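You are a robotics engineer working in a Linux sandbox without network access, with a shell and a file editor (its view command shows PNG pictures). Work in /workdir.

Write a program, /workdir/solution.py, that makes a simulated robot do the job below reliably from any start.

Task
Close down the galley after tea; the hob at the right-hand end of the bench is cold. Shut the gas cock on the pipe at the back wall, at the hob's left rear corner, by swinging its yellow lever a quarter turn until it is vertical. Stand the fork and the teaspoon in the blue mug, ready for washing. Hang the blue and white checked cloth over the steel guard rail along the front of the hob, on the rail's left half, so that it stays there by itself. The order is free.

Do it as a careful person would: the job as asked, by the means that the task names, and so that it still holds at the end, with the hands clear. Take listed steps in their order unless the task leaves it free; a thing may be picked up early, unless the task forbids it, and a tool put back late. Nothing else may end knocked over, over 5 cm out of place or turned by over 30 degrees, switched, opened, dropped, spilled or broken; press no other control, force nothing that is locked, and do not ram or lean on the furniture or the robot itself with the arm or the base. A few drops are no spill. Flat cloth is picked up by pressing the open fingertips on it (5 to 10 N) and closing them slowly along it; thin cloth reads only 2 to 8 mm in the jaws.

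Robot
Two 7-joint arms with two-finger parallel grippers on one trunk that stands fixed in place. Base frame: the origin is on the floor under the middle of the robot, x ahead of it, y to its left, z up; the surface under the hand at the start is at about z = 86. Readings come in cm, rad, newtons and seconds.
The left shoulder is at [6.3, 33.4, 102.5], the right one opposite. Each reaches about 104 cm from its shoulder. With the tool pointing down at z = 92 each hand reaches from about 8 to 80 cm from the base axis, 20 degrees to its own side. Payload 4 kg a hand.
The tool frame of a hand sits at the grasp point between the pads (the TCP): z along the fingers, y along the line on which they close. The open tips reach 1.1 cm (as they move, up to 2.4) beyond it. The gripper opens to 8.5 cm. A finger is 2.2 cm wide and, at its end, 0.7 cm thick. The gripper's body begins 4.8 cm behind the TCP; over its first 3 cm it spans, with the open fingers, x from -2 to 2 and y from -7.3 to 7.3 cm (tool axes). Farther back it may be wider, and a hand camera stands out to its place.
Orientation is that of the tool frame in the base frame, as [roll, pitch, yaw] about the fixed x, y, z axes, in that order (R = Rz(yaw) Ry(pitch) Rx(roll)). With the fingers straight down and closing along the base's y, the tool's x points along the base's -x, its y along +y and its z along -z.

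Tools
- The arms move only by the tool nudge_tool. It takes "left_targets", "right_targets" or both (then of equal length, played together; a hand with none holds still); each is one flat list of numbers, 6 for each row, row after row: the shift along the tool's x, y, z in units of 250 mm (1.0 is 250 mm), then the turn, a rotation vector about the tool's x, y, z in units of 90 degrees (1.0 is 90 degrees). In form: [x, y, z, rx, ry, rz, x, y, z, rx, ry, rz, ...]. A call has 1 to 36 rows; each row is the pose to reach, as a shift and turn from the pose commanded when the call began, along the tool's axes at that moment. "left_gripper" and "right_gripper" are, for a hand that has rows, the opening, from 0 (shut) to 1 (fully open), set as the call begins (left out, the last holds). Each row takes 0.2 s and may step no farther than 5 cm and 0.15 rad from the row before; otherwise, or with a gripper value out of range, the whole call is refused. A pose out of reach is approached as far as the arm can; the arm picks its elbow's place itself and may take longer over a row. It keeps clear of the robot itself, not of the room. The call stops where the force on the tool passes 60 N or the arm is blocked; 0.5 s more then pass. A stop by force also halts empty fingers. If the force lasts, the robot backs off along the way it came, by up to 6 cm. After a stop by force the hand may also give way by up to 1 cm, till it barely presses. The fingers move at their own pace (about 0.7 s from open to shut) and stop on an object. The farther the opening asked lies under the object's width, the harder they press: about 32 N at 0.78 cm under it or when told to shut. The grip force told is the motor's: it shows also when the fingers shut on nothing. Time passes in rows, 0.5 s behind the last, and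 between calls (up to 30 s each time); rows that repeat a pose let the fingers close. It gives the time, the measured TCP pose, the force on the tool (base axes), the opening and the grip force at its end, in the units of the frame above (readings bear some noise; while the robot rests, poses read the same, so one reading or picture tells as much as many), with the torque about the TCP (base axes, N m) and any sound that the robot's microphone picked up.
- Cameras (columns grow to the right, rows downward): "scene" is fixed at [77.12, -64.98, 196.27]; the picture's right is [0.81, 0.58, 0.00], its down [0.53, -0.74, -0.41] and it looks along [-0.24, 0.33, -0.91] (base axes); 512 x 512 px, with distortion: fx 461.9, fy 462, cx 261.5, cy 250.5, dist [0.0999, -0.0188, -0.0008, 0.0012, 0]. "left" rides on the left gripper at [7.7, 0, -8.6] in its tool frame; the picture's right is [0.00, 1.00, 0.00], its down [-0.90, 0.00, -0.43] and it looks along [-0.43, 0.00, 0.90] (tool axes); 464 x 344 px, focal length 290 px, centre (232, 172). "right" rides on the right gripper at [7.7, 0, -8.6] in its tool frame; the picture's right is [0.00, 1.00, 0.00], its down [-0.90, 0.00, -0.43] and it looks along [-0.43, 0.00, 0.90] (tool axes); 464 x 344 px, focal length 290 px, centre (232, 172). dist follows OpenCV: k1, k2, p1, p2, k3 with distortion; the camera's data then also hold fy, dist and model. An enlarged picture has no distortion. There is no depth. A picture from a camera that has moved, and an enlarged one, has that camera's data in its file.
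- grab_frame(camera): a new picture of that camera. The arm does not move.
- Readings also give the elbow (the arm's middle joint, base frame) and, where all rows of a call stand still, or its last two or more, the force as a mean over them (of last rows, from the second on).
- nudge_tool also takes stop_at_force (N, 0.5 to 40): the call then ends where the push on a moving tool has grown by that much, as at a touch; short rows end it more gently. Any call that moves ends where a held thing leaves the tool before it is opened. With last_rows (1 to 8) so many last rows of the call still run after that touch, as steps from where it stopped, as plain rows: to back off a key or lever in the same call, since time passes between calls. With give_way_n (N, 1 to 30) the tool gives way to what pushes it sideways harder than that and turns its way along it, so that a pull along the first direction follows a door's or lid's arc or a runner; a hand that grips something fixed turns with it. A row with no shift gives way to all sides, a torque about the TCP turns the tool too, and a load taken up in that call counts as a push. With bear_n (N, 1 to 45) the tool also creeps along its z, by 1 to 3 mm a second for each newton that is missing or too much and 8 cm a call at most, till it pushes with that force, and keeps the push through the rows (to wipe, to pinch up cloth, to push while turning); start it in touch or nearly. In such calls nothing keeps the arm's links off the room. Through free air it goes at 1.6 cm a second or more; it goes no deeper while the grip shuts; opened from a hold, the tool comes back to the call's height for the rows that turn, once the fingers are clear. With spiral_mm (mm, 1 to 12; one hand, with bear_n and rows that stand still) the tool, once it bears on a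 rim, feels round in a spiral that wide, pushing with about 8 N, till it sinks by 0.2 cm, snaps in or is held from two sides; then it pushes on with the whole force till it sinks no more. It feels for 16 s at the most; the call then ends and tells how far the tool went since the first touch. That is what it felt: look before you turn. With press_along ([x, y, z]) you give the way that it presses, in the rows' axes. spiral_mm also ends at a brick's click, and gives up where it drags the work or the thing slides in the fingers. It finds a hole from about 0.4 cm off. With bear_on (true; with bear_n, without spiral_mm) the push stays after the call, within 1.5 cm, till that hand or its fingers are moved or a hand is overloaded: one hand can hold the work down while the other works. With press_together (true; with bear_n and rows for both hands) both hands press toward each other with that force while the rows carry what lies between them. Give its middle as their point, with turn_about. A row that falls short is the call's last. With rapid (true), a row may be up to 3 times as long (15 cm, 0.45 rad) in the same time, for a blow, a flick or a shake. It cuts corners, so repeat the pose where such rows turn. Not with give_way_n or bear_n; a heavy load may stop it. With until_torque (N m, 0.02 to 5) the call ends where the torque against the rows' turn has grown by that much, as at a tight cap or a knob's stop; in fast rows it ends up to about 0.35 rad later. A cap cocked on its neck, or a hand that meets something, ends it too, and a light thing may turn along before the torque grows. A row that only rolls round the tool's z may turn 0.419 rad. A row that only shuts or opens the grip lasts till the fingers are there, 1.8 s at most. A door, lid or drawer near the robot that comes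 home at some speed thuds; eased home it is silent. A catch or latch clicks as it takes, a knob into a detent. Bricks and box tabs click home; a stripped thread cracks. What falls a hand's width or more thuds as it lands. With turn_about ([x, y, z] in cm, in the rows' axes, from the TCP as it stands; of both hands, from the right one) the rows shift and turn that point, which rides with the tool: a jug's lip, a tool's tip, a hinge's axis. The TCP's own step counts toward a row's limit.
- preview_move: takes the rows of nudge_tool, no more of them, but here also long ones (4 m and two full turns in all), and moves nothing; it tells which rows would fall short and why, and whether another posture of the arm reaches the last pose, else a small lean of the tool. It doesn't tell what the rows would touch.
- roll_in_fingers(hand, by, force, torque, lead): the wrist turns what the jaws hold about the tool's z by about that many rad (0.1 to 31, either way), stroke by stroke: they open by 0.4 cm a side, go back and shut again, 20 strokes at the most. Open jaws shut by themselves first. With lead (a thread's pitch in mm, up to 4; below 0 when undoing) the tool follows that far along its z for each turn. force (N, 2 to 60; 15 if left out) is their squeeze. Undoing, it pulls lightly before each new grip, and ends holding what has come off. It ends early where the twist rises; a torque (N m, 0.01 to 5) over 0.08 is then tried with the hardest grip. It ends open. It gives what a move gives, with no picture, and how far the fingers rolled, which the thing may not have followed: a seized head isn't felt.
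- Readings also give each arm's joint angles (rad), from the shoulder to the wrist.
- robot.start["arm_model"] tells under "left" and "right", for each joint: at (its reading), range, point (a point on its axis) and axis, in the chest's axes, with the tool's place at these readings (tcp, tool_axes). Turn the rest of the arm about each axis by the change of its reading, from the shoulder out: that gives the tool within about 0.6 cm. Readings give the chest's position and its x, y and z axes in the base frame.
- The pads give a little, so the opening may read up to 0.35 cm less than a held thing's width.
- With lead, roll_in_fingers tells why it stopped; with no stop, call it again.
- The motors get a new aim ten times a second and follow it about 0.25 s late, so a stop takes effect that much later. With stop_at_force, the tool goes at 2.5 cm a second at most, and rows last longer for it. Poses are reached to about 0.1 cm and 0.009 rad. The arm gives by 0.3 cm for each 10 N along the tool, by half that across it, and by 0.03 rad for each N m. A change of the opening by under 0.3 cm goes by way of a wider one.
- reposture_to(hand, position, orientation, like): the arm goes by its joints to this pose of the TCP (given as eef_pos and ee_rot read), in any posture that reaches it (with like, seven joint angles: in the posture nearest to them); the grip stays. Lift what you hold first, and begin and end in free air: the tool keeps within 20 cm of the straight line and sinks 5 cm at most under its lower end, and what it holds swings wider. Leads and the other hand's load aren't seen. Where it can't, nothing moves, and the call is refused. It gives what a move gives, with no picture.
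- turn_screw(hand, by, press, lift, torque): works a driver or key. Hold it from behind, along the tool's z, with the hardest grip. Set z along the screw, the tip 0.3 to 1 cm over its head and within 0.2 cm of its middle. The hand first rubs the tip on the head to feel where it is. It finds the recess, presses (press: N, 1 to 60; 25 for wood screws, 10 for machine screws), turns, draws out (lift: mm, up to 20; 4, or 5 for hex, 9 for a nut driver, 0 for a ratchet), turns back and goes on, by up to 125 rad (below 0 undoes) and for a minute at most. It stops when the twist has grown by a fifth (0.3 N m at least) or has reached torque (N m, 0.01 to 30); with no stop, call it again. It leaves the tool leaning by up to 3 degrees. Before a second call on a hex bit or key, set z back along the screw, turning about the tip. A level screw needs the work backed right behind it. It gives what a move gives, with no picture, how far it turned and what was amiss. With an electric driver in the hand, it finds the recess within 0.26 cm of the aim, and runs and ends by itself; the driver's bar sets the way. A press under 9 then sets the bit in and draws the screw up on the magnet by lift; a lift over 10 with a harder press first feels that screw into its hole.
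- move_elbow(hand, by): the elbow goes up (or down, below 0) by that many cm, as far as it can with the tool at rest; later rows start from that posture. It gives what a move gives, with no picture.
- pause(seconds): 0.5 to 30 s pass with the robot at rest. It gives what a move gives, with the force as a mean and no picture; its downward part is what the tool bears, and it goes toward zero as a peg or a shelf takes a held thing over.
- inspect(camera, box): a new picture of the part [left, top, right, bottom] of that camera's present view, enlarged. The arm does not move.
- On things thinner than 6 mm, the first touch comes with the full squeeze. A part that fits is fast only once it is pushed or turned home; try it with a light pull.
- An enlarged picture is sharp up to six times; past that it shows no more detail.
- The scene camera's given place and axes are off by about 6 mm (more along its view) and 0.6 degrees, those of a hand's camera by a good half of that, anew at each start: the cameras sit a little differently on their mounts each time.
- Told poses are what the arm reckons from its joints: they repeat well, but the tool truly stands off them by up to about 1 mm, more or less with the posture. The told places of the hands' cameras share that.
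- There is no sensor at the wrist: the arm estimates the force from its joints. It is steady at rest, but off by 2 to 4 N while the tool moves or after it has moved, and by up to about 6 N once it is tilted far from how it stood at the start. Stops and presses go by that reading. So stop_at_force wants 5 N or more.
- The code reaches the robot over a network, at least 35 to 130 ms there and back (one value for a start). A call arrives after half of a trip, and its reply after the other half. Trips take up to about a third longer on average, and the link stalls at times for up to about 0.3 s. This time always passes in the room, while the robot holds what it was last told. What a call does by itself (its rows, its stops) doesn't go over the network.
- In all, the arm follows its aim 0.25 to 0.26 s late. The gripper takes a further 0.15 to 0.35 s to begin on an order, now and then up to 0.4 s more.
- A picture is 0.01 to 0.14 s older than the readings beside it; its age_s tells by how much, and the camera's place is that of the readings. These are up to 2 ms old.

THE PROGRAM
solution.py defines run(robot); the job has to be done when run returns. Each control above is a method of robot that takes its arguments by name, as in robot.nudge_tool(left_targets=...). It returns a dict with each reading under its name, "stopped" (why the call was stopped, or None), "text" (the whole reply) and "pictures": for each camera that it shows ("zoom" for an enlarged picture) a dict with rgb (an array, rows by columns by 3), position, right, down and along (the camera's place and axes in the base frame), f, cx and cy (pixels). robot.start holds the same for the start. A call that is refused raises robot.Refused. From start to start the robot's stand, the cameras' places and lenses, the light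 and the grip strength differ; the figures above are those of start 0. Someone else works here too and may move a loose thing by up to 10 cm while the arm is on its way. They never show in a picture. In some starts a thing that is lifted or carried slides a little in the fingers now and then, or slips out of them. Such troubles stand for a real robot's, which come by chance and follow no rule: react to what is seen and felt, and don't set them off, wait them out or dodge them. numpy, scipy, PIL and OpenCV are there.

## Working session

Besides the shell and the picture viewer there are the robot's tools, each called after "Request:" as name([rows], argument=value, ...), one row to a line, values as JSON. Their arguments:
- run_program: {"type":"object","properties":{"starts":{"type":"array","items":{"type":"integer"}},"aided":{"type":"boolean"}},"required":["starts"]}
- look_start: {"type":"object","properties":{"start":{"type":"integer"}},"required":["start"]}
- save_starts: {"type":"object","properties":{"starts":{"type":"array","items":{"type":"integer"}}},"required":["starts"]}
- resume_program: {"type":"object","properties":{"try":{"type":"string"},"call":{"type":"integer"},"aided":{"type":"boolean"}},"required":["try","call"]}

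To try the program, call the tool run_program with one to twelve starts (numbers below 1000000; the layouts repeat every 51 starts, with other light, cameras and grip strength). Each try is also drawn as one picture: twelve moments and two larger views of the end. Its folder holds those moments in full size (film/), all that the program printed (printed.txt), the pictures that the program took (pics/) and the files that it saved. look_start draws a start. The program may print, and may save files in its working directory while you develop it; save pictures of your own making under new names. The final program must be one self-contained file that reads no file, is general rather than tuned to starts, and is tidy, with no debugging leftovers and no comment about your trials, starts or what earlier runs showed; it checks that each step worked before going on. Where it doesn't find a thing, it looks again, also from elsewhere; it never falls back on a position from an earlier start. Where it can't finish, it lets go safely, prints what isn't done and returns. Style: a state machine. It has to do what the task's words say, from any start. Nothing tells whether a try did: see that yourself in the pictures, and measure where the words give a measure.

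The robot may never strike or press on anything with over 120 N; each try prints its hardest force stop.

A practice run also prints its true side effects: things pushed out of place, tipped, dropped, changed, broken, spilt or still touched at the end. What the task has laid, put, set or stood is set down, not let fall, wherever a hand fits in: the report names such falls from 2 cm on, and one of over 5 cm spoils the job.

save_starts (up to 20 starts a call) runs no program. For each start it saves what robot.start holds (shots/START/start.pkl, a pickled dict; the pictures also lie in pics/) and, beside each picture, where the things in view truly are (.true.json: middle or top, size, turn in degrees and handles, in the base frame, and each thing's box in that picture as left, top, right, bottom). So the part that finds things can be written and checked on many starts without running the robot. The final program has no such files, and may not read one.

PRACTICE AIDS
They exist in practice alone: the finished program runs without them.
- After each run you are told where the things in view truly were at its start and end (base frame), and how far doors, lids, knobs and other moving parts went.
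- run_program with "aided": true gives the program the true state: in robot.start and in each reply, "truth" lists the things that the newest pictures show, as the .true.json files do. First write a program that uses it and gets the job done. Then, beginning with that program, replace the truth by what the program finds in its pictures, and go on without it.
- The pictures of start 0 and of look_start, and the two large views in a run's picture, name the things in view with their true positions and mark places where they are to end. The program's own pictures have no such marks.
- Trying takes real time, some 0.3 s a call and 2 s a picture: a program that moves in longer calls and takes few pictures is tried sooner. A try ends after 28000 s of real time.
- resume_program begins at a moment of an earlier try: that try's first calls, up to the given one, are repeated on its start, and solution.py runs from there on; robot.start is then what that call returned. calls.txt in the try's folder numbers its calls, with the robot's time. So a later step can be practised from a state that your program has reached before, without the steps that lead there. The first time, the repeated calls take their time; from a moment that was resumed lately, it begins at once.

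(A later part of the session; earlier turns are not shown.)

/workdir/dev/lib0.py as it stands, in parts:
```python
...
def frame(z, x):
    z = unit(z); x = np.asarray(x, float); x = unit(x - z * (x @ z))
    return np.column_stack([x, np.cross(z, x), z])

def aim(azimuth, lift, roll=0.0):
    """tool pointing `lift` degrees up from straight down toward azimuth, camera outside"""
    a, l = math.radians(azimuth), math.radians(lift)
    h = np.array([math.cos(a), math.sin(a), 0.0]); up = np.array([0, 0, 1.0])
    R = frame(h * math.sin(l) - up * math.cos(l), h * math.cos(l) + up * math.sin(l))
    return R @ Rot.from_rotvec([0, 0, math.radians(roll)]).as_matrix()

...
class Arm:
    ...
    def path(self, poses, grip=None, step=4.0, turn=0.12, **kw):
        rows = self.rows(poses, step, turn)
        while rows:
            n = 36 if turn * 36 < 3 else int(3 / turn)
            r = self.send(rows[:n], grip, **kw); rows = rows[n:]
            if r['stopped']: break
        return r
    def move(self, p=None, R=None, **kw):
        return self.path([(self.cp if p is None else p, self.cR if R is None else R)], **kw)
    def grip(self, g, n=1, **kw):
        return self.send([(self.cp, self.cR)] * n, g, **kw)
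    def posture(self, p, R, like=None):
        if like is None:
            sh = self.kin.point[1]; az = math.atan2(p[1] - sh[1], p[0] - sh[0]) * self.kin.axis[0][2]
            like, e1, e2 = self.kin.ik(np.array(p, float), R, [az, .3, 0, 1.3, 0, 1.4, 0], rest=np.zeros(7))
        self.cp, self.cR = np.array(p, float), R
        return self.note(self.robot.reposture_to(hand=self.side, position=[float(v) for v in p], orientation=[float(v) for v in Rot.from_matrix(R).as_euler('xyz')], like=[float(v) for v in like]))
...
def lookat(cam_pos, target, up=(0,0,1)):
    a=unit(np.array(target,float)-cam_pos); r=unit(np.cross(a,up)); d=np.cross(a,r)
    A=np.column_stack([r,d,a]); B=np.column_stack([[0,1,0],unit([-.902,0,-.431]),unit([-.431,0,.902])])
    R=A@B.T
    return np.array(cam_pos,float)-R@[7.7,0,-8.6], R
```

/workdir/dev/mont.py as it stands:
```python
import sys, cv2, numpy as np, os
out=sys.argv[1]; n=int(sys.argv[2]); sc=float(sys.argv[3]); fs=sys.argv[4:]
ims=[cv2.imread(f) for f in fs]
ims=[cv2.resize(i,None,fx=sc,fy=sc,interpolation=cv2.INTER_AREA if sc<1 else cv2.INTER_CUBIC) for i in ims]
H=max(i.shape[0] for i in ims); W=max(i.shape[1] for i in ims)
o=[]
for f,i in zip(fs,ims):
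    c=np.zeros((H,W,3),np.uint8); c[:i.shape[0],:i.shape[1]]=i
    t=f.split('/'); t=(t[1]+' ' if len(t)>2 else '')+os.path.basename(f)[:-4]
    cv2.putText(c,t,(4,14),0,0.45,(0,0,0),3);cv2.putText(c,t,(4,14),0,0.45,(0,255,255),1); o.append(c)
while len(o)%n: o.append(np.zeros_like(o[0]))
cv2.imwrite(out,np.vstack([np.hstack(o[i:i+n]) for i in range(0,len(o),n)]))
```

Request:
resume_program(try="runs/007_start0", call=71, aided=true)

```text
start 0: the program ran to its end; ended at 138 s after 24 calls; force stops 0; side effects: none; picture: runs/009_start0/film.png
truly, at the start (base frame, cm): gas cock middle [94.4, -44.7, 105.0], turned to 90.0 degrees (shut 0.0, open 90.0); fork middle [63.0, -20.0, 87.1], turned -90.0 degrees; mug blue top [84.0, -24.0, 86.4], turned -90.0 degrees; teaspoon middle [31.0, -45.0, 86.7], turned -90.0 degrees; dish cloth middle [40.0, -17.9, 86.2], its own corners [[28.4, -5.9, 86.3], [28.2, -29.6, 86.1], [51.9, -29.3, 86.1], [51.9, -7.0, 86.1]], 97% lying open; cereal bowl middle [62.0, 3.5, 89.4], turned -90.0 degrees; kitchen scale tare button middle [54.4, 21.5, 87.9], slid to -0.0 (shut 0.0, open 0.2)
truly, at the end (base frame, cm): gas cock middle [94.4, -44.7, 105.0], turned to 90.0 degrees (shut 0.0, open 90.0); fork middle [86.7, -22.0, 93.6], turned -147.0 degrees; mug blue top [84.0, -24.0, 86.4], turned -90.0 degrees; teaspoon middle [85.0, -23.5, 91.9], turned -147.0 degrees; dish cloth middle [38.2, -47.2, 90.5], its own corners [[35.1, -45.4, 86.1], [30.1, -51.3, 86.1], [45.4, -56.0, 88.6], [37.3, -47.9, 88.2]], 34% lying open; cereal bowl middle [62.0, 3.5, 89.4], turned -90.0 degrees; funnel middle [81.5, 7.0, 92.2], turned -90.0 degrees; kitchen scale middle [63.0, 27.0, 86.9], turned -90.0 degrees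; spray bottle trigger middle [91.7, -0.6, 108.5], turned to -0.0 degrees (shut 0.0, open 20.0); enamel mug middle [84.0, -25.5, 90.0], turned -90.0 degrees; galley light switch middle [96.4, -24.7, 122.8], turned to 0.0 degrees (shut 0.0, open 40.0); flask cup middle [94.0, 7.0, 109.2], turned -90.0 degrees; water pump switch middle [96.4, -15.3, 121.2], turned to 40.0 degrees (shut 0.0, open 40.0); spray bottle middle [93.0, -4.0, 99.5], turned -70.0 degrees; vacuum flask middle [94.0, 7.0, 98.6], turned -90.0 degrees
truly, parts that move: gas cock turns from 0 (shut) to 90 (open) degrees: 90 at the start, 90 to 90 on the way, 90 at the end; kitchen scale tare button slides from 0 (shut) to 2 (open) mm: -0 at the start, -0 to -0 on the way, -0 at the end; spray bottle trigger turns from 0 (shut) to 20 (open) degrees: -0 at the start, -0 to -0 on the way, -0 at the end; water pump switch turns from 0 (shut) to 40 (open) degrees: 40 at the start, 40 to 40 on the way, 40 at the end; dial turns from 0 (shut) to 355 (open) degrees: 0 at the start, 0 to 0 on the way, 0 at the end; galley light switch turns from 0 (shut) to 40 (open) degrees: 0 at the start, 0 to 0 on the way, 0 at the end
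TRUTH {'name': 'dish cloth', 'centre': [31.2, -47.0, 100.9], 'top_z': 112.0, 'own_corners': [[35.0, -46.9, 89.2], [28.0, -49.9, 89.4], [37.7, -48.8, 102.6], [34.6, -48.7, 100.2]], 'lies_open': 0.16}
TRUTH {'name': 'dish cloth', 'centre': [35.0, -46.7, 94.5], 'top_z': 105.1, 'own_corners': [[35.2, -45.2, 86.1], [28.7, -49.3, 86.1], [43.4, -49.0, 95.7], [37.2, -47.8, 93.7]], 'lies_open': 0.25}
TRUTH {'name': 'dish cloth', 'centre': [39.1, -47.2, 91.8], 'top_z': 96.7, 'own_corners': [[35.1, -45.4, 86.1], [30.0, -51.3, 86.1], [47.7, -54.6, 89.8], [41.2, -48.5, 88.8]], 'lies_open': 0.35}
TRUTH {'name': 'dish cloth', 'centre': [38.1, -47.2, 90.7], 'top_z': 95.1, 'own_corners': [[35.1, -45.4, 86.1], [30.1, -51.3, 86.1], [45.7, -55.6, 89.3], [37.3, -47.9, 88.1]], 'lies_open': 0.31}
TRUTH {'name': 'dish cloth', 'centre': [38.2, -47.2, 90.5], 'top_z': 94.9, 'own_corners': [[35.1, -45.4, 86.1], [30.1, -51.3, 86.1], [45.4, -56.0, 88.6], [37.3, -47.9, 88.2]], 'lies_open': 0.34}
```

```bash
cd /workdir; d=$(ls -d runs/* | tail -1); python3 dev/mont.py dev/m.png 4 0.9 $(ls $d/pics/*.png | grep -v 000_ | grep -v scene | tail -8)
```

```text
(no output)
```

View /workdir/dev/m.png

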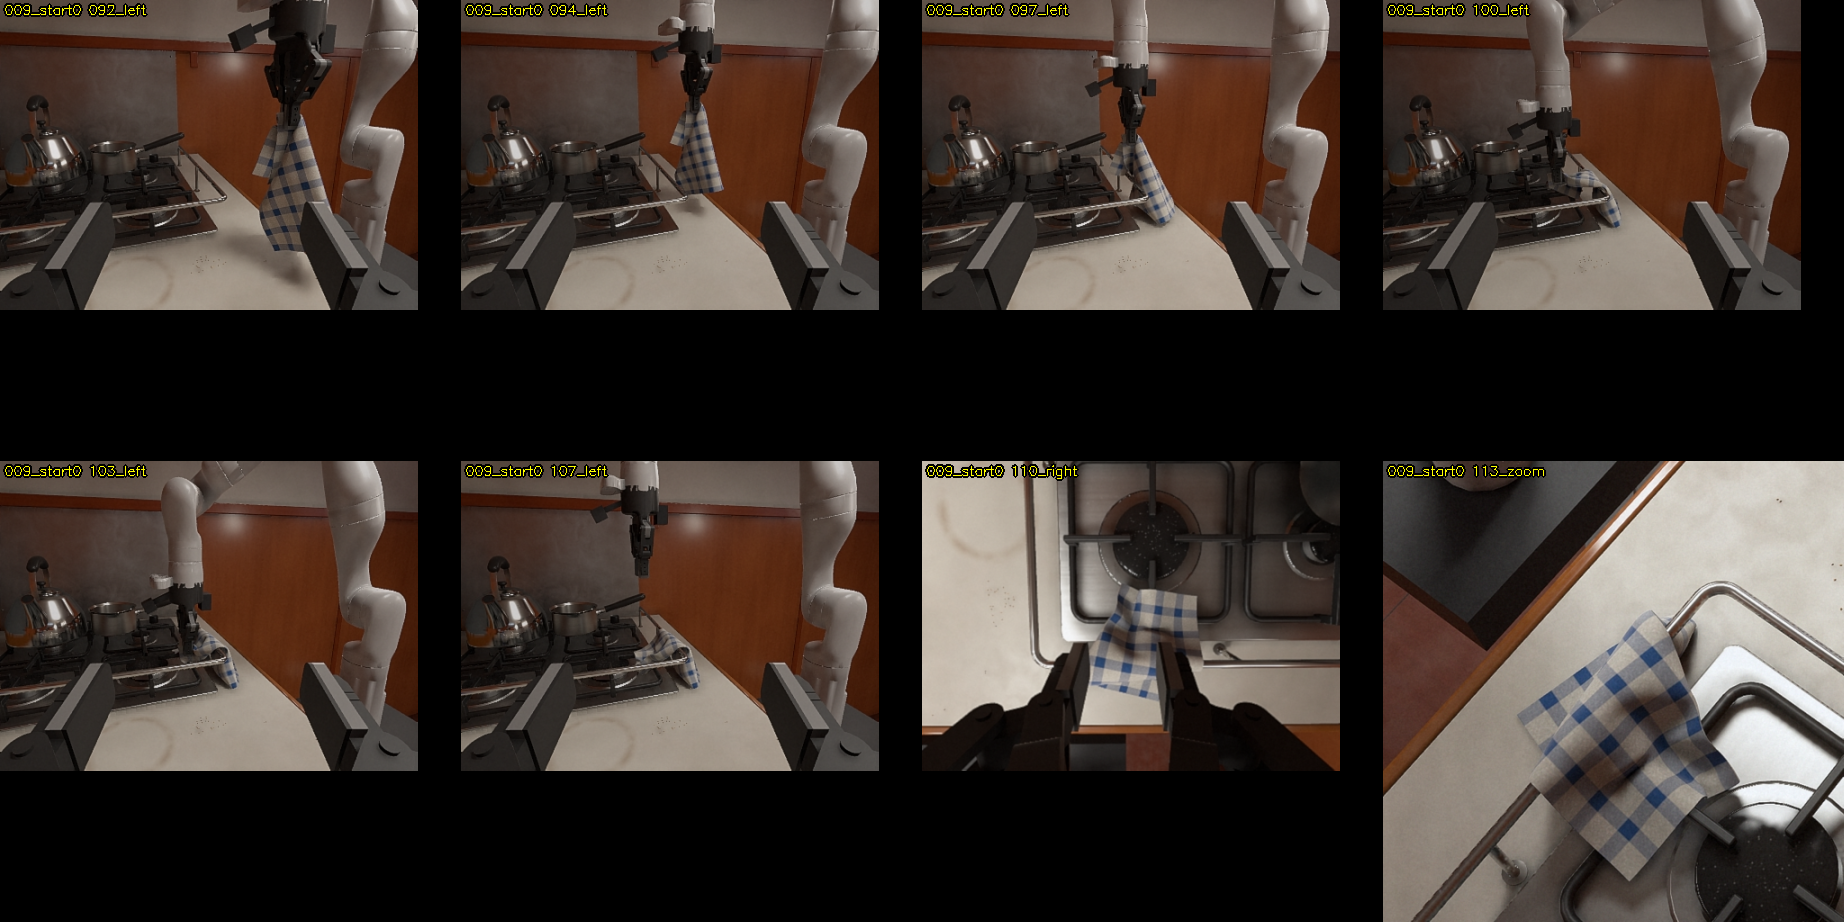

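```bash
cd /workdir; df -h . | tail -1
cat > dev/exp5.py <<'E'
import pickle
T={}; LOG=[]; TXT=[]
def say(*a): TXT.append(' '.join(str(x) for x in a))
def truth(r):
    t=r.get('truth')
    if t is None: return
    for th in (t['things'] if isinstance(t,dict) else t): T[th['name']]=th
class Lost(Exception): pass
def run(robot):
    try: job(robot)
    except Exception as e:
        import traceback; say(traceback.format_exc()); print('EXC',repr(e))
    pickle.dump(LOG,open('log.pkl','wb')); open('log.txt','w').write('\n'.join(TXT))
def job(robot):
    st={'r':robot.start}; truth(robot.start)
    R=Arm(robot,'right',st); L=Arm(robot,'left',st)
    def note(self,r,what=''):
        if 'right_eef_pos' in r: st['r']=r
        s=r.get('stopped')
        if s and 'as much as was asked' not in s:
            say('STOP t',r['clock'],self.side,self.p,'open',self.opening,s)
            if self.side=='right' and st.get('holding'): self.cp,self.cR=self.p,self.R; raise Lost()
        if r['right_elbow'][2]<118: say('low elbow',r['right_elbow'])
        return r
    Arm.note=note
    def look(a,tag,box=None):
        r=robot.grab_frame(camera=a.side) if box is None else robot.inspect(camera=a.side,box=box)
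        truth(r); LOG.append((tag,r['pictures'][a.side if box is None else 'zoom'],dict(T),R.p,R.R,R.opening))
    def show(n,tag):
        truth(robot.grab_frame(camera='scene')); t=T[n]
        c=np.array(t['centre']); say(tag,'t',st['r']['clock'],n,c,'yaw',t.get('yaw'),'tilt',t.get('tilt'),'in tool',R.R.T@(c-R.p),'open',R.opening,'mug',T['mug blue']['top'])
    def go(a,p,Q,like=None):
        try: a.posture(p,Q,like)
        except robot.Refused as e:
            say('refused',a.side,p,e); a.cp,a.cR=a.p,a.R; a.move(p,Q)
    dy=T['gas cock']['pivot'][1]+42
    go(L,[45,28,118],aim(0,20))
    go(R,[36,-28,116],aim(0,12)); look(R,'V1')
    R.move([40,-42,112],aim(0,5)); look(R,'R2')
    R.move([40,-64,112],aim(0,5)); look(R,'R4')
    R.move([48,-66,115],aim(0,-5)); look(R,'R3')
    R.move([48,-44,115],aim(0,-5)); look(R,'R1')
    R.move([56,-16,116],aim(0,18)); look(R,'V2')
    R.move([68,-10,114],aim(10,40)); look(R,'V3')
    R.move([70,-26,112],aim(5,40)); look(R,'V4')
    go(R,[66,-34,114],aim(0,92)); look(R,'L1')
    R.grip(0,3)
    R.move([78,-36+dy,106],aim(-5,90)); look(R,'L2')
    R.move([80,-46+dy,103],aim(-8,90)); look(R,'L3')
    R.move([88,-47.5+dy,102.3]); R.move([93.4,-47.5+dy,102.3],step=.5,stop_at_force=8)
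    pts=[]
    for a in range(0,100,10):
        t=math.radians(a); u=np.array([0,-math.cos(t),math.sin(t)]); n=np.array([0,math.sin(t),math.cos(t)])
        pts.append((np.array([93.4,-42+dy,105])+5.5*u-(0.8+1.1*math.cos(t)+0.7*math.sin(t))*n,R.cR))
    R.path(pts+[(pts[-1][0]+[0,.6,0],R.cR)],step=.5,stop_at_force=9); say('lever end',R.p,R.F)
    R.move(R.cp+[0,-1.2,0]); R.move(R.cp+[-15,0,-3]); look(R,'L4')
    go(R,[58,-22+dy,112],aim(50,10))
    mug=np.array(T['mug blue']['top'])
    go(L,*lookat(mug+[-12,26,33],mug+[0,0,11]),like=[0.3,0.7,0.1,1.4,1.3,-1.0,-1.0])
    for name,length,back in (('fork',19.5,5.0),('teaspoon',14,2.6)):
      for attempt in range(3):
       try:
        look(L,'M0'+name)
        for k in range(2):
            if k==0: show(name,'before')
            c=np.array(T[name]['centre']); yaw=math.radians(T[name]['yaw']); u=np.array([math.cos(yaw),math.sin(yaw),0])
            g=c-u*(length/2-back); G=frame([0,0,-1],-u)
            if k==0:
                go(R,c+u*3+[0,0,16],G); R.grip(1,3); look(R,'P1'+name)
        R.move([g[0],g[1],100],G,grip=0.42); R.move([g[0],g[1],92],step=3); look(R,'P2'+name); show(name,'above')
        c2=np.array(T[name]['centre'])
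        if np.linalg.norm(c2-c)>0.8: say('MOVED',name); R.move(R.cp+[0,0,12]); continue
        R.move([g[0],g[1],87.5],step=0.4,stop_at_force=7)
        R.move(R.p+[0,0,0.25])
        R.grip(0,4); look(R,'G'+name); st['holding']=True
        R.move(R.cp+[0,0,4],step=1); show(name,'lifted')
        R.move(R.cp+[0,0,8],step=2)
        reach=length-back
        def pose(tip,lift):
            A=aim(35,lift); return np.array(tip)-A@[-reach,0,2.0],A
        h=np.array([math.cos(math.radians(35)),math.sin(math.radians(35)),0])
        R.path([([45,-22+dy,101],aim(70,0)),([55,-20+dy,104],aim(50,20))][name=='fork':],step=3,turn=0.08); show(name,'carried')
        mug=np.array(T['mug blue']['top'])
        R.path([pose(mug+[0,0,11],58)],step=3,turn=0.08); look(L,'M1'+name); look(R,'H'+name); show(name,'over mug')
        mug=np.array(T['mug blue']['top'])
        R.move(*pose(mug-h*1.0+[0,0,3],58),step=1.5)
        R.move(*pose(mug-h*2.0+[0,0,-.3],58),step=0.3,stop_at_force=7); look(L,'M2'+name); show(name,'in mug')
        st['holding']=False
        R.grip(0.3,4)
        R.move(R.cp-R.cR[:,2]*6,step=1.5); R.move(R.cp+[0,0,6]); show(name,'released')
        go(R,[58,-22+dy,112],aim(50,10))
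        break
       except Lost:
        st['holding']=False; look(R,'lost'+name); R.move(R.cp+[0,0,8]); go(R,[50,-22+dy,116],aim(0,18)); R.grip(1,3); look(R,'lostV'+name); show(name,'lost')
    look(L,'M3')
    L.move(*lookat([58,12+dy,120],[38,-48+dy,100]))
    for attempt in range(3):
      try:
        name='dish cloth'; show(name,'before')
        cs=np.array(T[name]['corners']); cs=cs[np.argsort(-cs[:,0])]; g=cs[:2].mean(0)-[2.5,0,0]
        go(R,[g[0]-8,g[1],108],aim(0,10)); R.grip(1,3); look(R,'C1')
        R.move([g[0],g[1],93],aim(0,0),grip=.7,step=3); look(R,'C2'); show(name,'above')
        cs2=np.array(T[name]['corners']); cs2=cs2[np.argsort(-cs2[:,0])]
        if np.linalg.norm(cs2[:2].mean(0)-cs[:2].mean(0))>1: say('MOVED cloth'); R.move(R.cp+[0,0,12]); continue
        R.move([g[0],g[1],87.5],step=0.4,stop_at_force=7)
        for o in (0.5,0.3,0.1,0): R.grip(o,4,bear_n=7)
        st['holding']=True; say('pinch',R.opening)
        R.path([(R.cp+[-3,0,10],R.cR),([38,-22+dy,112],R.cR),([32.5,-26+dy,112],R.cR),([32.5,-47.5+dy,112],R.cR)],step=2); look(L,'C3'); show(name,'hanging')
        rail=np.array([38.3,-47.5+dy,94.4]); rad=9
        def at(a): return rail+rad*np.array([math.sin(math.radians(a)),0,math.cos(math.radians(a))])+[0,0,2.4]
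        R.path([([34,-47.5+dy,105],R.cR)]+[(at(a),R.cR) for a in (0,15,30,45,60,75,90)],step=1)
        R.path([(rail+[6.5,0,-.5],R.cR),(rail+[4,0,-1.5],R.cR)],step=.5,stop_at_force=10); show(name,'draped')
        st['holding']=False
        R.grip(0.4,4); R.move(R.cp+[1,0,18],step=1.5); look(L,'C4'); show(name,'released'); say(T[name])
        break
      except Lost:
        st['holding']=False; R.move(R.cp+[0,0,5]); go(R,[40,-30+dy,116],aim(0,12)); R.grip(1,3); look(R,'lostcloth'); look(L,'lostclothL'); show(name,'lost'); say(T[name])
    R.move([38,-47+dy,113],aim(0,12),grip=1); look(R,'E1')
    R.move([46,-47+dy,113],aim(0,-3)); look(R,'E2')
    R.move([60,-25,118],aim(0,20)); R.move(mug+[-12,0,27],aim(5,35)); look(R,'E3')
E
cat dev/lib0.py dev/exp5.py > solution.py
```

```text
/dev/vda        252G  1.5G   80G   2% /
```

Request:
run_program(starts=[1,2,3,5,7,9,12,15], aided=true)

```text
start 1: the program ran to its end; ended at 211 s after 128 calls; force stops 0; side effects: none; picture: runs/010_start1/film.png
truly, at the start (base frame, cm): gas cock middle [94.4, -34.8, 105.0], turned to 90.0 degrees (shut 0.0, open 90.0); fork middle [63.0, -10.0, 87.1], turned -90.0 degrees; mug blue top [84.0, -14.0, 86.4], turned -90.0 degrees; teaspoon middle [31.0, -35.0, 86.7], turned -90.0 degrees; dish cloth middle [40.0, -7.9, 86.2], its own corners [[28.4, 4.1, 86.3], [28.2, -19.6, 86.1], [51.9, -19.3, 86.1], [51.9, 3.0, 86.1]], 97% lying open; cereal bowl middle [62.0, 13.5, 89.4], turned -90.0 degrees; kitchen scale tare button middle [54.4, 31.5, 87.9], slid to -0.0 (shut 0.0, open 0.2)
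truly, at the end (base frame, cm): gas cock middle [94.4, -32.0, 107.7], turned to -0.0 degrees (shut 0.0, open 90.0); fork middle [86.6, -12.0, 93.6], turned -145.0 degrees; mug blue top [84.0, -14.0, 86.4], turned -90.0 degrees; teaspoon middle [84.8, -13.2, 92.0], turned -145.0 degrees; dish cloth middle [38.3, -36.9, 90.5], its own corners [[33.7, -34.6, 86.1], [31.7, -42.3, 86.1], [40.6, -37.3, 87.6], [36.8, -37.7, 87.4]], 23% lying open; cereal bowl middle [62.0, 13.5, 89.4], turned -90.0 degrees; galley light switch middle [96.4, -14.7, 122.8], turned to 0.0 degrees (shut 0.0, open 40.0); enamel mug middle [84.0, -15.5, 90.0], turned -90.0 degrees; water pump switch middle [96.4, -5.3, 121.2], turned to 40.0 degrees (shut 0.0, open 40.0); spray bottle trigger middle [91.7, 9.4, 108.5], turned to -0.0 degrees (shut 0.0, open 20.0); dial middle [94.0, -4.5, 90.8], turned to 0.0 degrees (shut 0.0, open 355.0); spray bottle middle [93.0, 6.0, 99.5], turned -70.0 degrees; kitchen timer middle [94.0, -4.5, 87.7], turned -90.0 degrees; funnel middle [81.5, 17.0, 92.2], turned -90.0 degrees; kitchen scale middle [63.0, 37.0, 86.9], turned -90.0 degrees; flask cup middle [94.0, 17.0, 109.2], turned -90.0 degrees
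truly, parts that move: gas cock turns from 0 (shut) to 90 (open) degrees: 90 at the start, -0 to 90 on the way, -0 at the end; kitchen scale tare button slides from 0 (shut) to 2 (open) mm: -0 at the start, -0 to -0 on the way, -0 at the end; hob front left knob turns from 0 (shut) to 160 (open) degrees: 0 at the start, 0 to 0 on the way, 0 at the end; galley light switch turns from 0 (shut) to 40 (open) degrees: 0 at the start, 0 to 0 on the way, 0 at the end; water pump switch turns from 0 (shut) to 40 (open) degrees: 40 at the start, 40 to 40 on the way, 40 at the end; spray bottle trigger turns from 0 (shut) to 20 (open) degrees: -0 at the start, -0 to -0 on the way, -0 at the end; dial turns from 0 (shut) to 355 (open) degrees: 0 at the start, 0 to 0 on the way, 0 at the end

start 2: the program ran to its end; ended at 212 s after 128 calls; force stops 0; side effects: none; picture: runs/010_start2/film.png
truly, at the start (base frame, cm): gas cock middle [94.4, -39.8, 105.0], turned to 90.0 degrees (shut 0.0, open 90.0); fork middle [63.0, -15.0, 87.1], turned -90.0 degrees; mug blue top [84.0, -19.0, 86.4], turned -90.0 degrees; teaspoon middle [31.0, -40.0, 86.7], turned -90.0 degrees; dish cloth middle [40.0, -12.9, 86.2], its own corners [[28.4, -0.9, 86.3], [28.2, -24.6, 86.1], [51.9, -24.3, 86.1], [51.9, -2.0, 86.1]], 97% lying open; cereal bowl middle [62.0, 8.5, 89.4], turned -90.0 degrees; kitchen scale tare button middle [54.4, 26.5, 87.9], slid to -0.0 (shut 0.0, open 0.2)
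truly, at the end (base frame, cm): gas cock middle [94.4, -37.0, 107.7], turned to -0.0 degrees (shut 0.0, open 90.0); fork middle [86.7, -17.1, 93.6], turned -147.0 degrees; mug blue top [84.0, -19.0, 86.4], turned -90.0 degrees; teaspoon middle [84.9, -18.5, 91.9], turned -144.0 degrees; dish cloth middle [38.3, -42.3, 90.5], its own corners [[33.2, -40.9, 86.1], [32.3, -47.8, 86.1], [40.2, -41.5, 88.0], [37.3, -44.3, 87.8]], 22% lying open; cereal bowl middle [62.0, 8.5, 89.4], turned -90.0 degrees; enamel mug middle [84.0, -20.5, 90.0], turned -90.0 degrees; galley light switch middle [96.4, -19.7, 122.8], turned to 0.0 degrees (shut 0.0, open 40.0); water pump switch middle [96.4, -10.3, 121.2], turned to 40.0 degrees (shut 0.0, open 40.0); spray bottle trigger middle [91.7, 4.4, 108.5], turned to -0.0 degrees (shut 0.0, open 20.0); dial middle [94.0, -9.5, 90.8], turned to 0.0 degrees (shut 0.0, open 355.0); spray bottle middle [93.0, 1.0, 99.5], turned -70.0 degrees; kitchen timer middle [94.0, -9.5, 87.7], turned -90.0 degrees; funnel middle [81.5, 12.0, 92.2], turned -90.0 degrees; kitchen scale middle [63.0, 32.0, 86.9], turned -90.0 degrees; flask cup middle [94.0, 12.0, 109.2], turned -90.0 degrees
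truly, parts that move: gas cock turns from 0 (shut) to 90 (open) degrees: 90 at the start, 0 to 90 on the way, -0 at the end; kitchen scale tare button slides from 0 (shut) to 2 (open) mm: -0 at the start, -0 to -0 on the way, -0 at the end; hob front left knob turns from 0 (shut) to 160 (open) degrees: 0 at the start, 0 to 0 on the way, 0 at the end; hob back left knob turns from 0 (shut) to 160 (open) degrees: 0 at the start, 0 to 0 on the way, 0 at the end; water pump switch turns from 0 (shut) to 40 (open) degrees: 40 at the start, 40 to 40 on the way, 40 at the end; galley light switch turns from 0 (shut) to 40 (open) degrees: 0 at the start, 0 to 0 on the way, 0 at the end; spray bottle trigger turns from 0 (shut) to 20 (open) degrees: -0 at the start, -0 to -0 on the way, -0 at the end; dial turns from 0 (shut) to 355 (open) degrees: 0 at the start, 0 to 0 on the way, 0 at the end

start 3: the program ran to its end; ended at 206 s after 138 calls; force stops 0; side effects: none; picture: runs/010_start3/film.png
truly, at the start (base frame, cm): gas cock middle [94.4, -44.8, 105.0], turned to 90.0 degrees (shut 0.0, open 90.0); fork middle [63.0, -20.0, 87.1], turned -90.0 degrees; mug blue top [84.0, -24.0, 86.4], turned -90.0 degrees; teaspoon middle [31.0, -45.0, 86.7], turned -90.0 degrees; dish cloth middle [40.0, -17.9, 86.2], its own corners [[28.4, -5.9, 86.3], [28.2, -29.6, 86.1], [51.9, -29.3, 86.1], [51.9, -7.0, 86.1]], 97% lying open; cereal bowl middle [62.0, 3.5, 89.4], turned -90.0 degrees
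truly, at the end (base frame, cm): gas cock middle [94.4, -42.0, 107.7], turned to -0.0 degrees (shut 0.0, open 90.0); fork middle [86.8, -22.2, 93.7], turned -152.0 degrees; mug blue top [84.1, -24.0, 86.4], turned -90.0 degrees; teaspoon middle [85.0, -23.4, 91.9], turned -142.0 degrees; dish cloth middle [38.1, -47.1, 90.4], its own corners [[34.9, -45.7, 86.1], [31.2, -51.7, 86.1], [44.2, -54.8, 88.6], [41.7, -54.2, 88.0]], 27% lying open; cereal bowl middle [62.0, 3.5, 89.4], turned -90.0 degrees; galley light switch middle [96.4, -24.7, 122.8], turned to 0.0 degrees (shut 0.0, open 40.0); enamel mug middle [84.1, -25.5, 90.0], turned -90.0 degrees; water pump switch middle [96.4, -15.3, 121.2], turned to 40.0 degrees (shut 0.0, open 40.0); spray bottle trigger middle [91.7, -0.6, 108.5], turned to -0.0 degrees (shut 0.0, open 20.0); dial middle [94.0, -14.5, 90.8], turned to 0.0 degrees (shut 0.0, open 355.0); spray bottle middle [93.0, -4.0, 99.5], turned -70.0 degrees; kitchen timer middle [94.0, -14.5, 87.7], turned -90.0 degrees; funnel middle [81.5, 7.0, 92.2], turned -90.0 degrees; kitchen scale middle [63.0, 27.0, 86.9], turned -90.0 degrees; flask cup middle [94.0, 7.0, 109.2], turned -90.0 degrees
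truly, parts that move: gas cock turns from 0 (shut) to 90 (open) degrees: 90 at the start, -0 to 90 on the way, -0 at the end; kitchen scale tare button slides from 0 (shut) to 2 (open) mm: -0 at the start, -0 to -0 on the way, -0 at the end; hob front left knob turns from 0 (shut) to 160 (open) degrees: 0 at the start, 0 to 0 on the way, 0 at the end; spray bottle trigger turns from 0 (shut) to 20 (open) degrees: -0 at the start, -0 to -0 on the way, -0 at the end; water pump switch turns from 0 (shut) to 40 (open) degrees: 40 at the start, 40 to 40 on the way, 40 at the end; galley light switch turns from 0 (shut) to 40 (open) degrees: 0 at the start, 0 to 0 on the way, 0 at the end; dial turns from 0 (shut) to 355 (open) degrees: 0 at the start, 0 to 0 on the way, 0 at the end

start 5: the program ran to its end; ended at 200 s after 128 calls; force stops 0; side effects: none; picture: runs/010_start5/film.png
truly, at the start (base frame, cm): gas cock middle [94.4, -39.7, 105.0], turned to 90.0 degrees (shut 0.0, open 90.0); fork middle [63.0, -15.0, 87.1], turned -90.0 degrees; mug blue top [84.0, -19.0, 86.4], turned -90.0 degrees; teaspoon middle [31.0, -40.0, 86.7], turned -90.0 degrees; dish cloth middle [40.0, -12.9, 86.2], its own corners [[28.4, -0.9, 86.3], [28.2, -24.6, 86.1], [51.9, -24.3, 86.1], [51.9, -2.0, 86.1]], 97% lying open; cereal bowl middle [62.0, 8.5, 89.4], turned -90.0 degrees; kitchen scale tare button middle [54.4, 26.5, 87.9], slid to -0.0 (shut 0.0, open 0.2)
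truly, at the end (base frame, cm): gas cock middle [94.4, -37.0, 107.7], turned to -0.0 degrees (shut 0.0, open 90.0); fork middle [86.7, -17.2, 93.6], turned -148.0 degrees; mug blue top [84.0, -19.0, 86.4], turned -91.0 degrees; teaspoon middle [85.7, -18.5, 91.9], turned -117.0 degrees; dish cloth middle [38.2, -42.4, 90.4], its own corners [[35.9, -41.0, 86.2], [32.0, -45.8, 86.1], [44.7, -49.9, 88.1], [41.4, -49.5, 87.5]], 28% lying open; cereal bowl middle [62.0, 8.5, 89.4], turned -90.0 degrees; galley light switch middle [96.4, -19.7, 122.8], turned to 0.0 degrees (shut 0.0, open 40.0); enamel mug middle [84.0, -20.5, 90.0], turned -91.0 degrees; water pump switch middle [96.4, -10.3, 121.2], turned to 40.0 degrees (shut 0.0, open 40.0); spray bottle trigger middle [91.7, 4.4, 108.5], turned to -0.0 degrees (shut 0.0, open 20.0); dial middle [94.0, -9.5, 90.8], turned to 0.0 degrees (shut 0.0, open 355.0); spray bottle middle [93.0, 1.0, 99.5], turned -70.0 degrees; kitchen timer middle [94.0, -9.5, 87.7], turned -90.0 degrees; funnel middle [81.5, 12.0, 92.2], turned -90.0 degrees; kitchen scale middle [63.0, 32.0, 86.9], turned -90.0 degrees; flask cup middle [94.0, 12.0, 109.2], turned -90.0 degrees
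truly, parts that move: gas cock turns from 0 (shut) to 90 (open) degrees: 90 at the start, -0 to 90 on the way, -0 at the end; kitchen scale tare button slides from 0 (shut) to 2 (open) mm: -0 at the start, -0 to -0 on the way, -0 at the end; hob front left knob turns from 0 (shut) to 160 (open) degrees: 0 at the start, 0 to 0 on the way, 0 at the end; water pump switch turns from 0 (shut) to 40 (open) degrees: 40 at the start, 40 to 40 on the way, 40 at the end; galley light switch turns from 0 (shut) to 40 (open) degrees: 0 at the start, 0 to 0 on the way, 0 at the end; spray bottle trigger turns from 0 (shut) to 20 (open) degrees: -0 at the start, -0 to -0 on the way, -0 at the end; dial turns from 0 (shut) to 355 (open) degrees: 0 at the start, 0 to 0 on the way, 0 at the end

start 7: the program ran to its end; ended at 213 s after 128 calls; force stops 0; side effects: none; picture: runs/010_start7/film.png
truly, at the start (base frame, cm): gas cock middle [94.4, -34.8, 105.0], turned to 90.0 degrees (shut 0.0, open 90.0); fork middle [63.0, -10.0, 87.1], turned -90.0 degrees; mug blue top [84.0, -14.0, 86.4], turned -90.0 degrees; teaspoon middle [31.0, -35.0, 86.7], turned -90.0 degrees; dish cloth middle [40.0, -7.9, 86.2], its own corners [[28.4, 4.1, 86.3], [28.2, -19.6, 86.1], [51.9, -19.3, 86.1], [51.9, 3.0, 86.1]], 97% lying open; cereal bowl middle [62.0, 13.5, 89.4], turned -90.0 degrees
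truly, at the end (base frame, cm): gas cock middle [94.4, -32.0, 107.7], turned to -0.0 degrees (shut 0.0, open 90.0); fork middle [86.6, -12.0, 93.6], turned -145.0 degrees; mug blue top [84.0, -14.0, 86.4], turned -90.0 degrees; teaspoon middle [85.0, -13.5, 91.9], turned -144.0 degrees; dish cloth middle [37.5, -37.2, 90.5], its own corners [[32.8, -33.4, 86.1], [32.7, -41.4, 86.1], [40.9, -39.2, 86.8], [40.9, -39.1, 86.7]], 26% lying open; cereal bowl middle [62.0, 13.5, 89.4], turned -90.0 degrees; galley light switch middle [96.4, -14.7, 122.8], turned to 0.0 degrees (shut 0.0, open 40.0); enamel mug middle [84.0, -15.5, 90.0], turned -90.0 degrees; water pump switch middle [96.4, -5.3, 121.2], turned to 40.0 degrees (shut 0.0, open 40.0); spray bottle trigger middle [91.7, 9.4, 108.5], turned to -0.0 degrees (shut 0.0, open 20.0); dial middle [94.0, -4.5, 90.8], turned to 0.0 degrees (shut 0.0, open 355.0); spray bottle middle [93.0, 6.0, 99.5], turned -70.0 degrees; kitchen timer middle [94.0, -4.5, 87.7], turned -90.0 degrees; funnel middle [81.5, 17.0, 92.2], turned -90.0 degrees; kitchen scale middle [63.0, 37.0, 86.9], turned -90.0 degrees; flask cup middle [94.0, 17.0, 109.2], turned -90.0 degrees
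truly, parts that move: gas cock turns from 0 (shut) to 90 (open) degrees: 90 at the start, -0 to 90 on the way, -0 at the end; kitchen scale tare button slides from 0 (shut) to 2 (open) mm: -0 at the start, -0 to -0 on the way, -0 at the end; hob front left knob turns from 0 (shut) to 160 (open) degrees: 0 at the start, 0 to 0 on the way, 0 at the end; galley light switch turns from 0 (shut) to 40 (open) degrees: 0 at the start, 0 to 0 on the way, 0 at the end; water pump switch turns from 0 (shut) to 40 (open) degrees: 40 at the start, 40 to 40 on the way, 40 at the end; spray bottle trigger turns from 0 (shut) to 20 (open) degrees: -0 at the start, -0 to -0 on the way, -0 at the end; dial turns from 0 (shut) to 355 (open) degrees: 0 at the start, 0 to 0 on the way, 0 at the end

start 9: the program ran to its end; ended at 198 s after 128 calls; force stops 0; side effects: none; picture: runs/010_start9/film.png
truly, at the start (base frame, cm): gas cock middle [94.4, -44.7, 105.0], turned to 90.0 degrees (shut 0.0, open 90.0); fork middle [63.0, -20.0, 87.1], turned -90.0 degrees; mug blue top [84.0, -24.0, 86.4], turned -90.0 degrees; teaspoon middle [31.0, -45.0, 86.7], turned -90.0 degrees; dish cloth middle [40.0, -17.9, 86.2], its own corners [[28.4, -5.9, 86.3], [28.2, -29.6, 86.1], [51.9, -29.3, 86.1], [51.9, -7.0, 86.1]], 97% lying open; cereal bowl middle [62.0, 3.5, 89.4], turned -90.0 degrees; kitchen scale tare button middle [54.4, 21.5, 87.9], slid to -0.0 (shut 0.0, open 0.2)
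truly, at the end (base frame, cm): gas cock middle [94.4, -42.0, 107.7], turned to -0.0 degrees (shut 0.0, open 90.0); fork middle [86.7, -22.1, 93.6], turned -147.0 degrees; mug blue top [84.1, -24.0, 86.4], turned -90.0 degrees; teaspoon middle [84.8, -23.1, 91.9], turned -143.0 degrees; dish cloth middle [38.1, -47.3, 90.3], its own corners [[35.6, -46.8, 86.1], [31.6, -52.2, 86.1], [44.7, -54.3, 88.3], [41.7, -54.1, 88.0]], 28% lying open; cereal bowl middle [62.0, 3.5, 89.4], turned -90.0 degrees; enamel mug middle [84.1, -25.5, 90.0], turned -90.0 degrees; spray bottle trigger middle [91.7, -0.6, 108.5], turned to -0.0 degrees (shut 0.0, open 20.0); kitchen scale tare button middle [54.4, 21.5, 87.9], slid to -0.0 (shut 0.0, open 0.2); dial middle [94.0, -14.5, 90.8], turned to 0.0 degrees (shut 0.0, open 355.0); spray bottle middle [93.0, -4.0, 99.5], turned -70.0 degrees; kitchen timer middle [94.0, -14.5, 87.7], turned -90.0 degrees; funnel middle [81.5, 7.0, 92.2], turned -90.0 degrees; kitchen scale middle [63.0, 27.0, 86.9], turned -90.0 degrees; flask cup middle [94.0, 7.0, 109.2], turned -90.0 degrees; vacuum flask middle [94.0, 7.0, 98.6], turned -90.0 degrees
truly, parts that move: gas cock turns from 0 (shut) to 90 (open) degrees: 90 at the start, -0 to 90 on the way, -0 at the end; kitchen scale tare button slides from 0 (shut) to 2 (open) mm: -0 at the start, -0 to -0 on the way, -0 at the end; hob front left knob turns from 0 (shut) to 160 (open) degrees: 0 at the start, 0 to 0 on the way, 0 at the end; spray bottle trigger turns from 0 (shut) to 20 (open) degrees: -0 at the start, -0 to -0 on the way, -0 at the end; dial turns from 0 (shut) to 355 (open) degrees: 0 at the start, 0 to 0 on the way, 0 at the end; galley light switch turns from 0 (shut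) to 40 (open) degrees: 0 at the start, 0 to 0 on the way, 0 at the end; water pump switch turns from 0 (shut) to 40 (open) degrees: 40 at the start, 40 to 40 on the way, 40 at the end

start 12: the program ran to its end; ended at 241 s after 150 calls; force stops 0; side effects: none; picture: runs/010_start12/film.png
truly, at the start (base frame, cm): gas cock middle [94.4, -44.8, 105.0], turned to 90.0 degrees (shut 0.0, open 90.0); fork middle [63.0, -20.0, 87.1], turned -90.0 degrees; mug blue top [84.0, -24.0, 86.4], turned -90.0 degrees; teaspoon middle [31.0, -45.0, 86.7], turned -90.0 degrees; dish cloth middle [40.0, -17.9, 86.2], its own corners [[28.4, -5.9, 86.3], [28.2, -29.6, 86.1], [51.9, -29.3, 86.1], [51.9, -7.0, 86.1]], 97% lying open; cereal bowl middle [62.0, 3.5, 89.4], turned -90.0 degrees
truly, at the end (base frame, cm): gas cock middle [94.4, -42.0, 107.7], turned to -0.0 degrees (shut 0.0, open 90.0); fork middle [86.7, -22.2, 93.6], turned -147.0 degrees; mug blue top [84.0, -24.0, 86.4], turned -90.0 degrees; teaspoon middle [85.1, -23.0, 92.1], turned -131.0 degrees; dish cloth middle [38.4, -47.2, 90.5], its own corners [[33.8, -45.1, 86.1], [31.9, -50.5, 86.2], [42.1, -44.5, 88.4], [38.6, -46.6, 87.9]], 22% lying open; cereal bowl middle [62.0, 3.5, 89.4], turned -90.0 degrees; galley light switch middle [96.4, -24.7, 122.8], turned to 0.0 degrees (shut 0.0, open 40.0); enamel mug middle [84.0, -25.5, 90.0], turned -90.0 degrees; water pump switch middle [96.4, -15.3, 121.2], turned to 40.0 degrees (shut 0.0, open 40.0); spray bottle trigger middle [91.7, -0.6, 108.5], turned to -0.0 degrees (shut 0.0, open 20.0); dial middle [94.0, -14.5, 90.8], turned to 0.0 degrees (shut 0.0, open 355.0); spray bottle middle [93.0, -4.0, 99.5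], turned -70.0 degrees; kitchen timer middle [94.0, -14.5, 87.7], turned -90.0 degrees; funnel middle [81.5, 7.0, 92.2], turned -90.0 degrees; flask cup middle [94.0, 7.0, 109.2], turned -90.0 degrees; vacuum flask middle [94.0, 7.0, 98.6], turned -90.0 degrees
truly, parts that move: gas cock turns from 0 (shut) to 90 (open) degrees: 90 at the start, -0 to 90 on the way, -0 at the end; kitchen scale tare button slides from 0 (shut) to 2 (open) mm: -0 at the start, -0 to -0 on the way, -0 at the end; hob back left knob turns from 0 (shut) to 160 (open) degrees: 0 at the start, 0 to 0 on the way, 0 at the end; hob front left knob turns from 0 (shut) to 160 (open) degrees: 0 at the start, 0 to 0 on the way, 0 at the end; hob back right knob turns from 0 (shut) to 160 (open) degrees: 0 at the start, 0 to 0 on the way, 0 at the end; spray bottle trigger turns from 0 (shut) to 20 (open) degrees: -0 at the start, -0 to -0 on the way, -0 at the end; water pump switch turns from 0 (shut) to 40 (open) degrees: 40 at the start, 40 to 40 on the way, 40 at the end; galley light switch turns from 0 (shut) to 40 (open) degrees: 0 at the start, 0 to 0 on the way, 0 at the end

start 15: the program ran to its end; ended at 205 s after 128 calls; force stops 0; side effects: none; picture: runs/010_start15/film.png
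truly, at the start (base frame, cm): gas cock middle [94.4, -44.8, 105.0], turned to 90.0 degrees (shut 0.0, open 90.0); fork middle [63.0, -20.0, 87.1], turned -90.0 degrees; mug blue top [84.0, -24.0, 86.4], turned -90.0 degrees; teaspoon middle [31.0, -45.0, 86.7], turned -90.0 degrees; dish cloth middle [40.0, -17.9, 86.2], its own corners [[28.4, -5.9, 86.3], [28.2, -29.6, 86.1], [51.9, -29.3, 86.1], [51.9, -7.0, 86.1]], 97% lying open; cereal bowl middle [62.0, 3.5, 89.4], turned -90.0 degrees; kitchen scale tare button middle [54.4, 21.5, 87.9], slid to -0.0 (shut 0.0, open 0.2); kitchen scale middle [63.0, 27.0, 86.9], turned -90.0 degrees
truly, at the end (base frame, cm): gas cock middle [94.4, -42.0, 107.7], turned to -0.0 degrees (shut 0.0, open 90.0); fork middle [86.6, -22.1, 93.6], turned -146.0 degrees; mug blue top [84.0, -24.0, 86.4], turned -90.0 degrees; teaspoon middle [84.7, -23.1, 92.0], turned -144.0 degrees; dish cloth middle [37.8, -46.8, 90.5], its own corners [[32.6, -44.7, 86.1], [32.3, -49.9, 86.1], [40.0, -45.2, 87.3], [36.9, -46.3, 89.1]], 23% lying open; cereal bowl middle [62.0, 3.5, 89.4], turned -90.0 degrees; galley light switch middle [96.4, -24.7, 122.8], turned to 0.0 degrees (shut 0.0, open 40.0); enamel mug middle [84.0, -25.5, 90.0], turned -90.0 degrees; water pump switch middle [96.4, -15.3, 121.2], turned to 40.0 degrees (shut 0.0, open 40.0); spray bottle trigger middle [91.7, -0.6, 108.5], turned to -0.0 degrees (shut 0.0, open 20.0); dial middle [94.0, -14.5, 90.8], turned to 0.0 degrees (shut 0.0, open 355.0); spray bottle middle [93.0, -4.0, 99.5], turned -70.0 degrees; kitchen timer middle [94.0, -14.5, 87.7], turned -90.0 degrees; funnel middle [81.5, 7.0, 92.2], turned -90.0 degrees; kitchen scale middle [63.0, 27.0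, 86.9], turned -90.0 degrees; flask cup middle [94.0, 7.0, 109.2], turned -90.0 degrees
truly, parts that move: gas cock turns from 0 (shut) to 90 (open) degrees: 90 at the start, -0 to 90 on the way, -0 at the end; kitchen scale tare button slides from 0 (shut) to 2 (open) mm: -0 at the start, -0 to -0 on the way, -0 at the end; hob front left knob turns from 0 (shut) to 160 (open) degrees: 0 at the start, 0 to 0 on the way, 0 at the end; spray bottle trigger turns from 0 (shut) to 20 (open) degrees: -0 at the start, -0 to -0 on the way, -0 at the end; water pump switch turns from 0 (shut) to 40 (open) degrees: 40 at the start, 40 to 40 on the way, 40 at the end; galley light switch turns from 0 (shut) to 40 (open) degrees: 0 at the start, 0 to 0 on the way, 0 at the end; dial turns from 0 (shut) to 355 (open) degrees: 0 at the start, 0 to 0 on the way, 0 at the end
```

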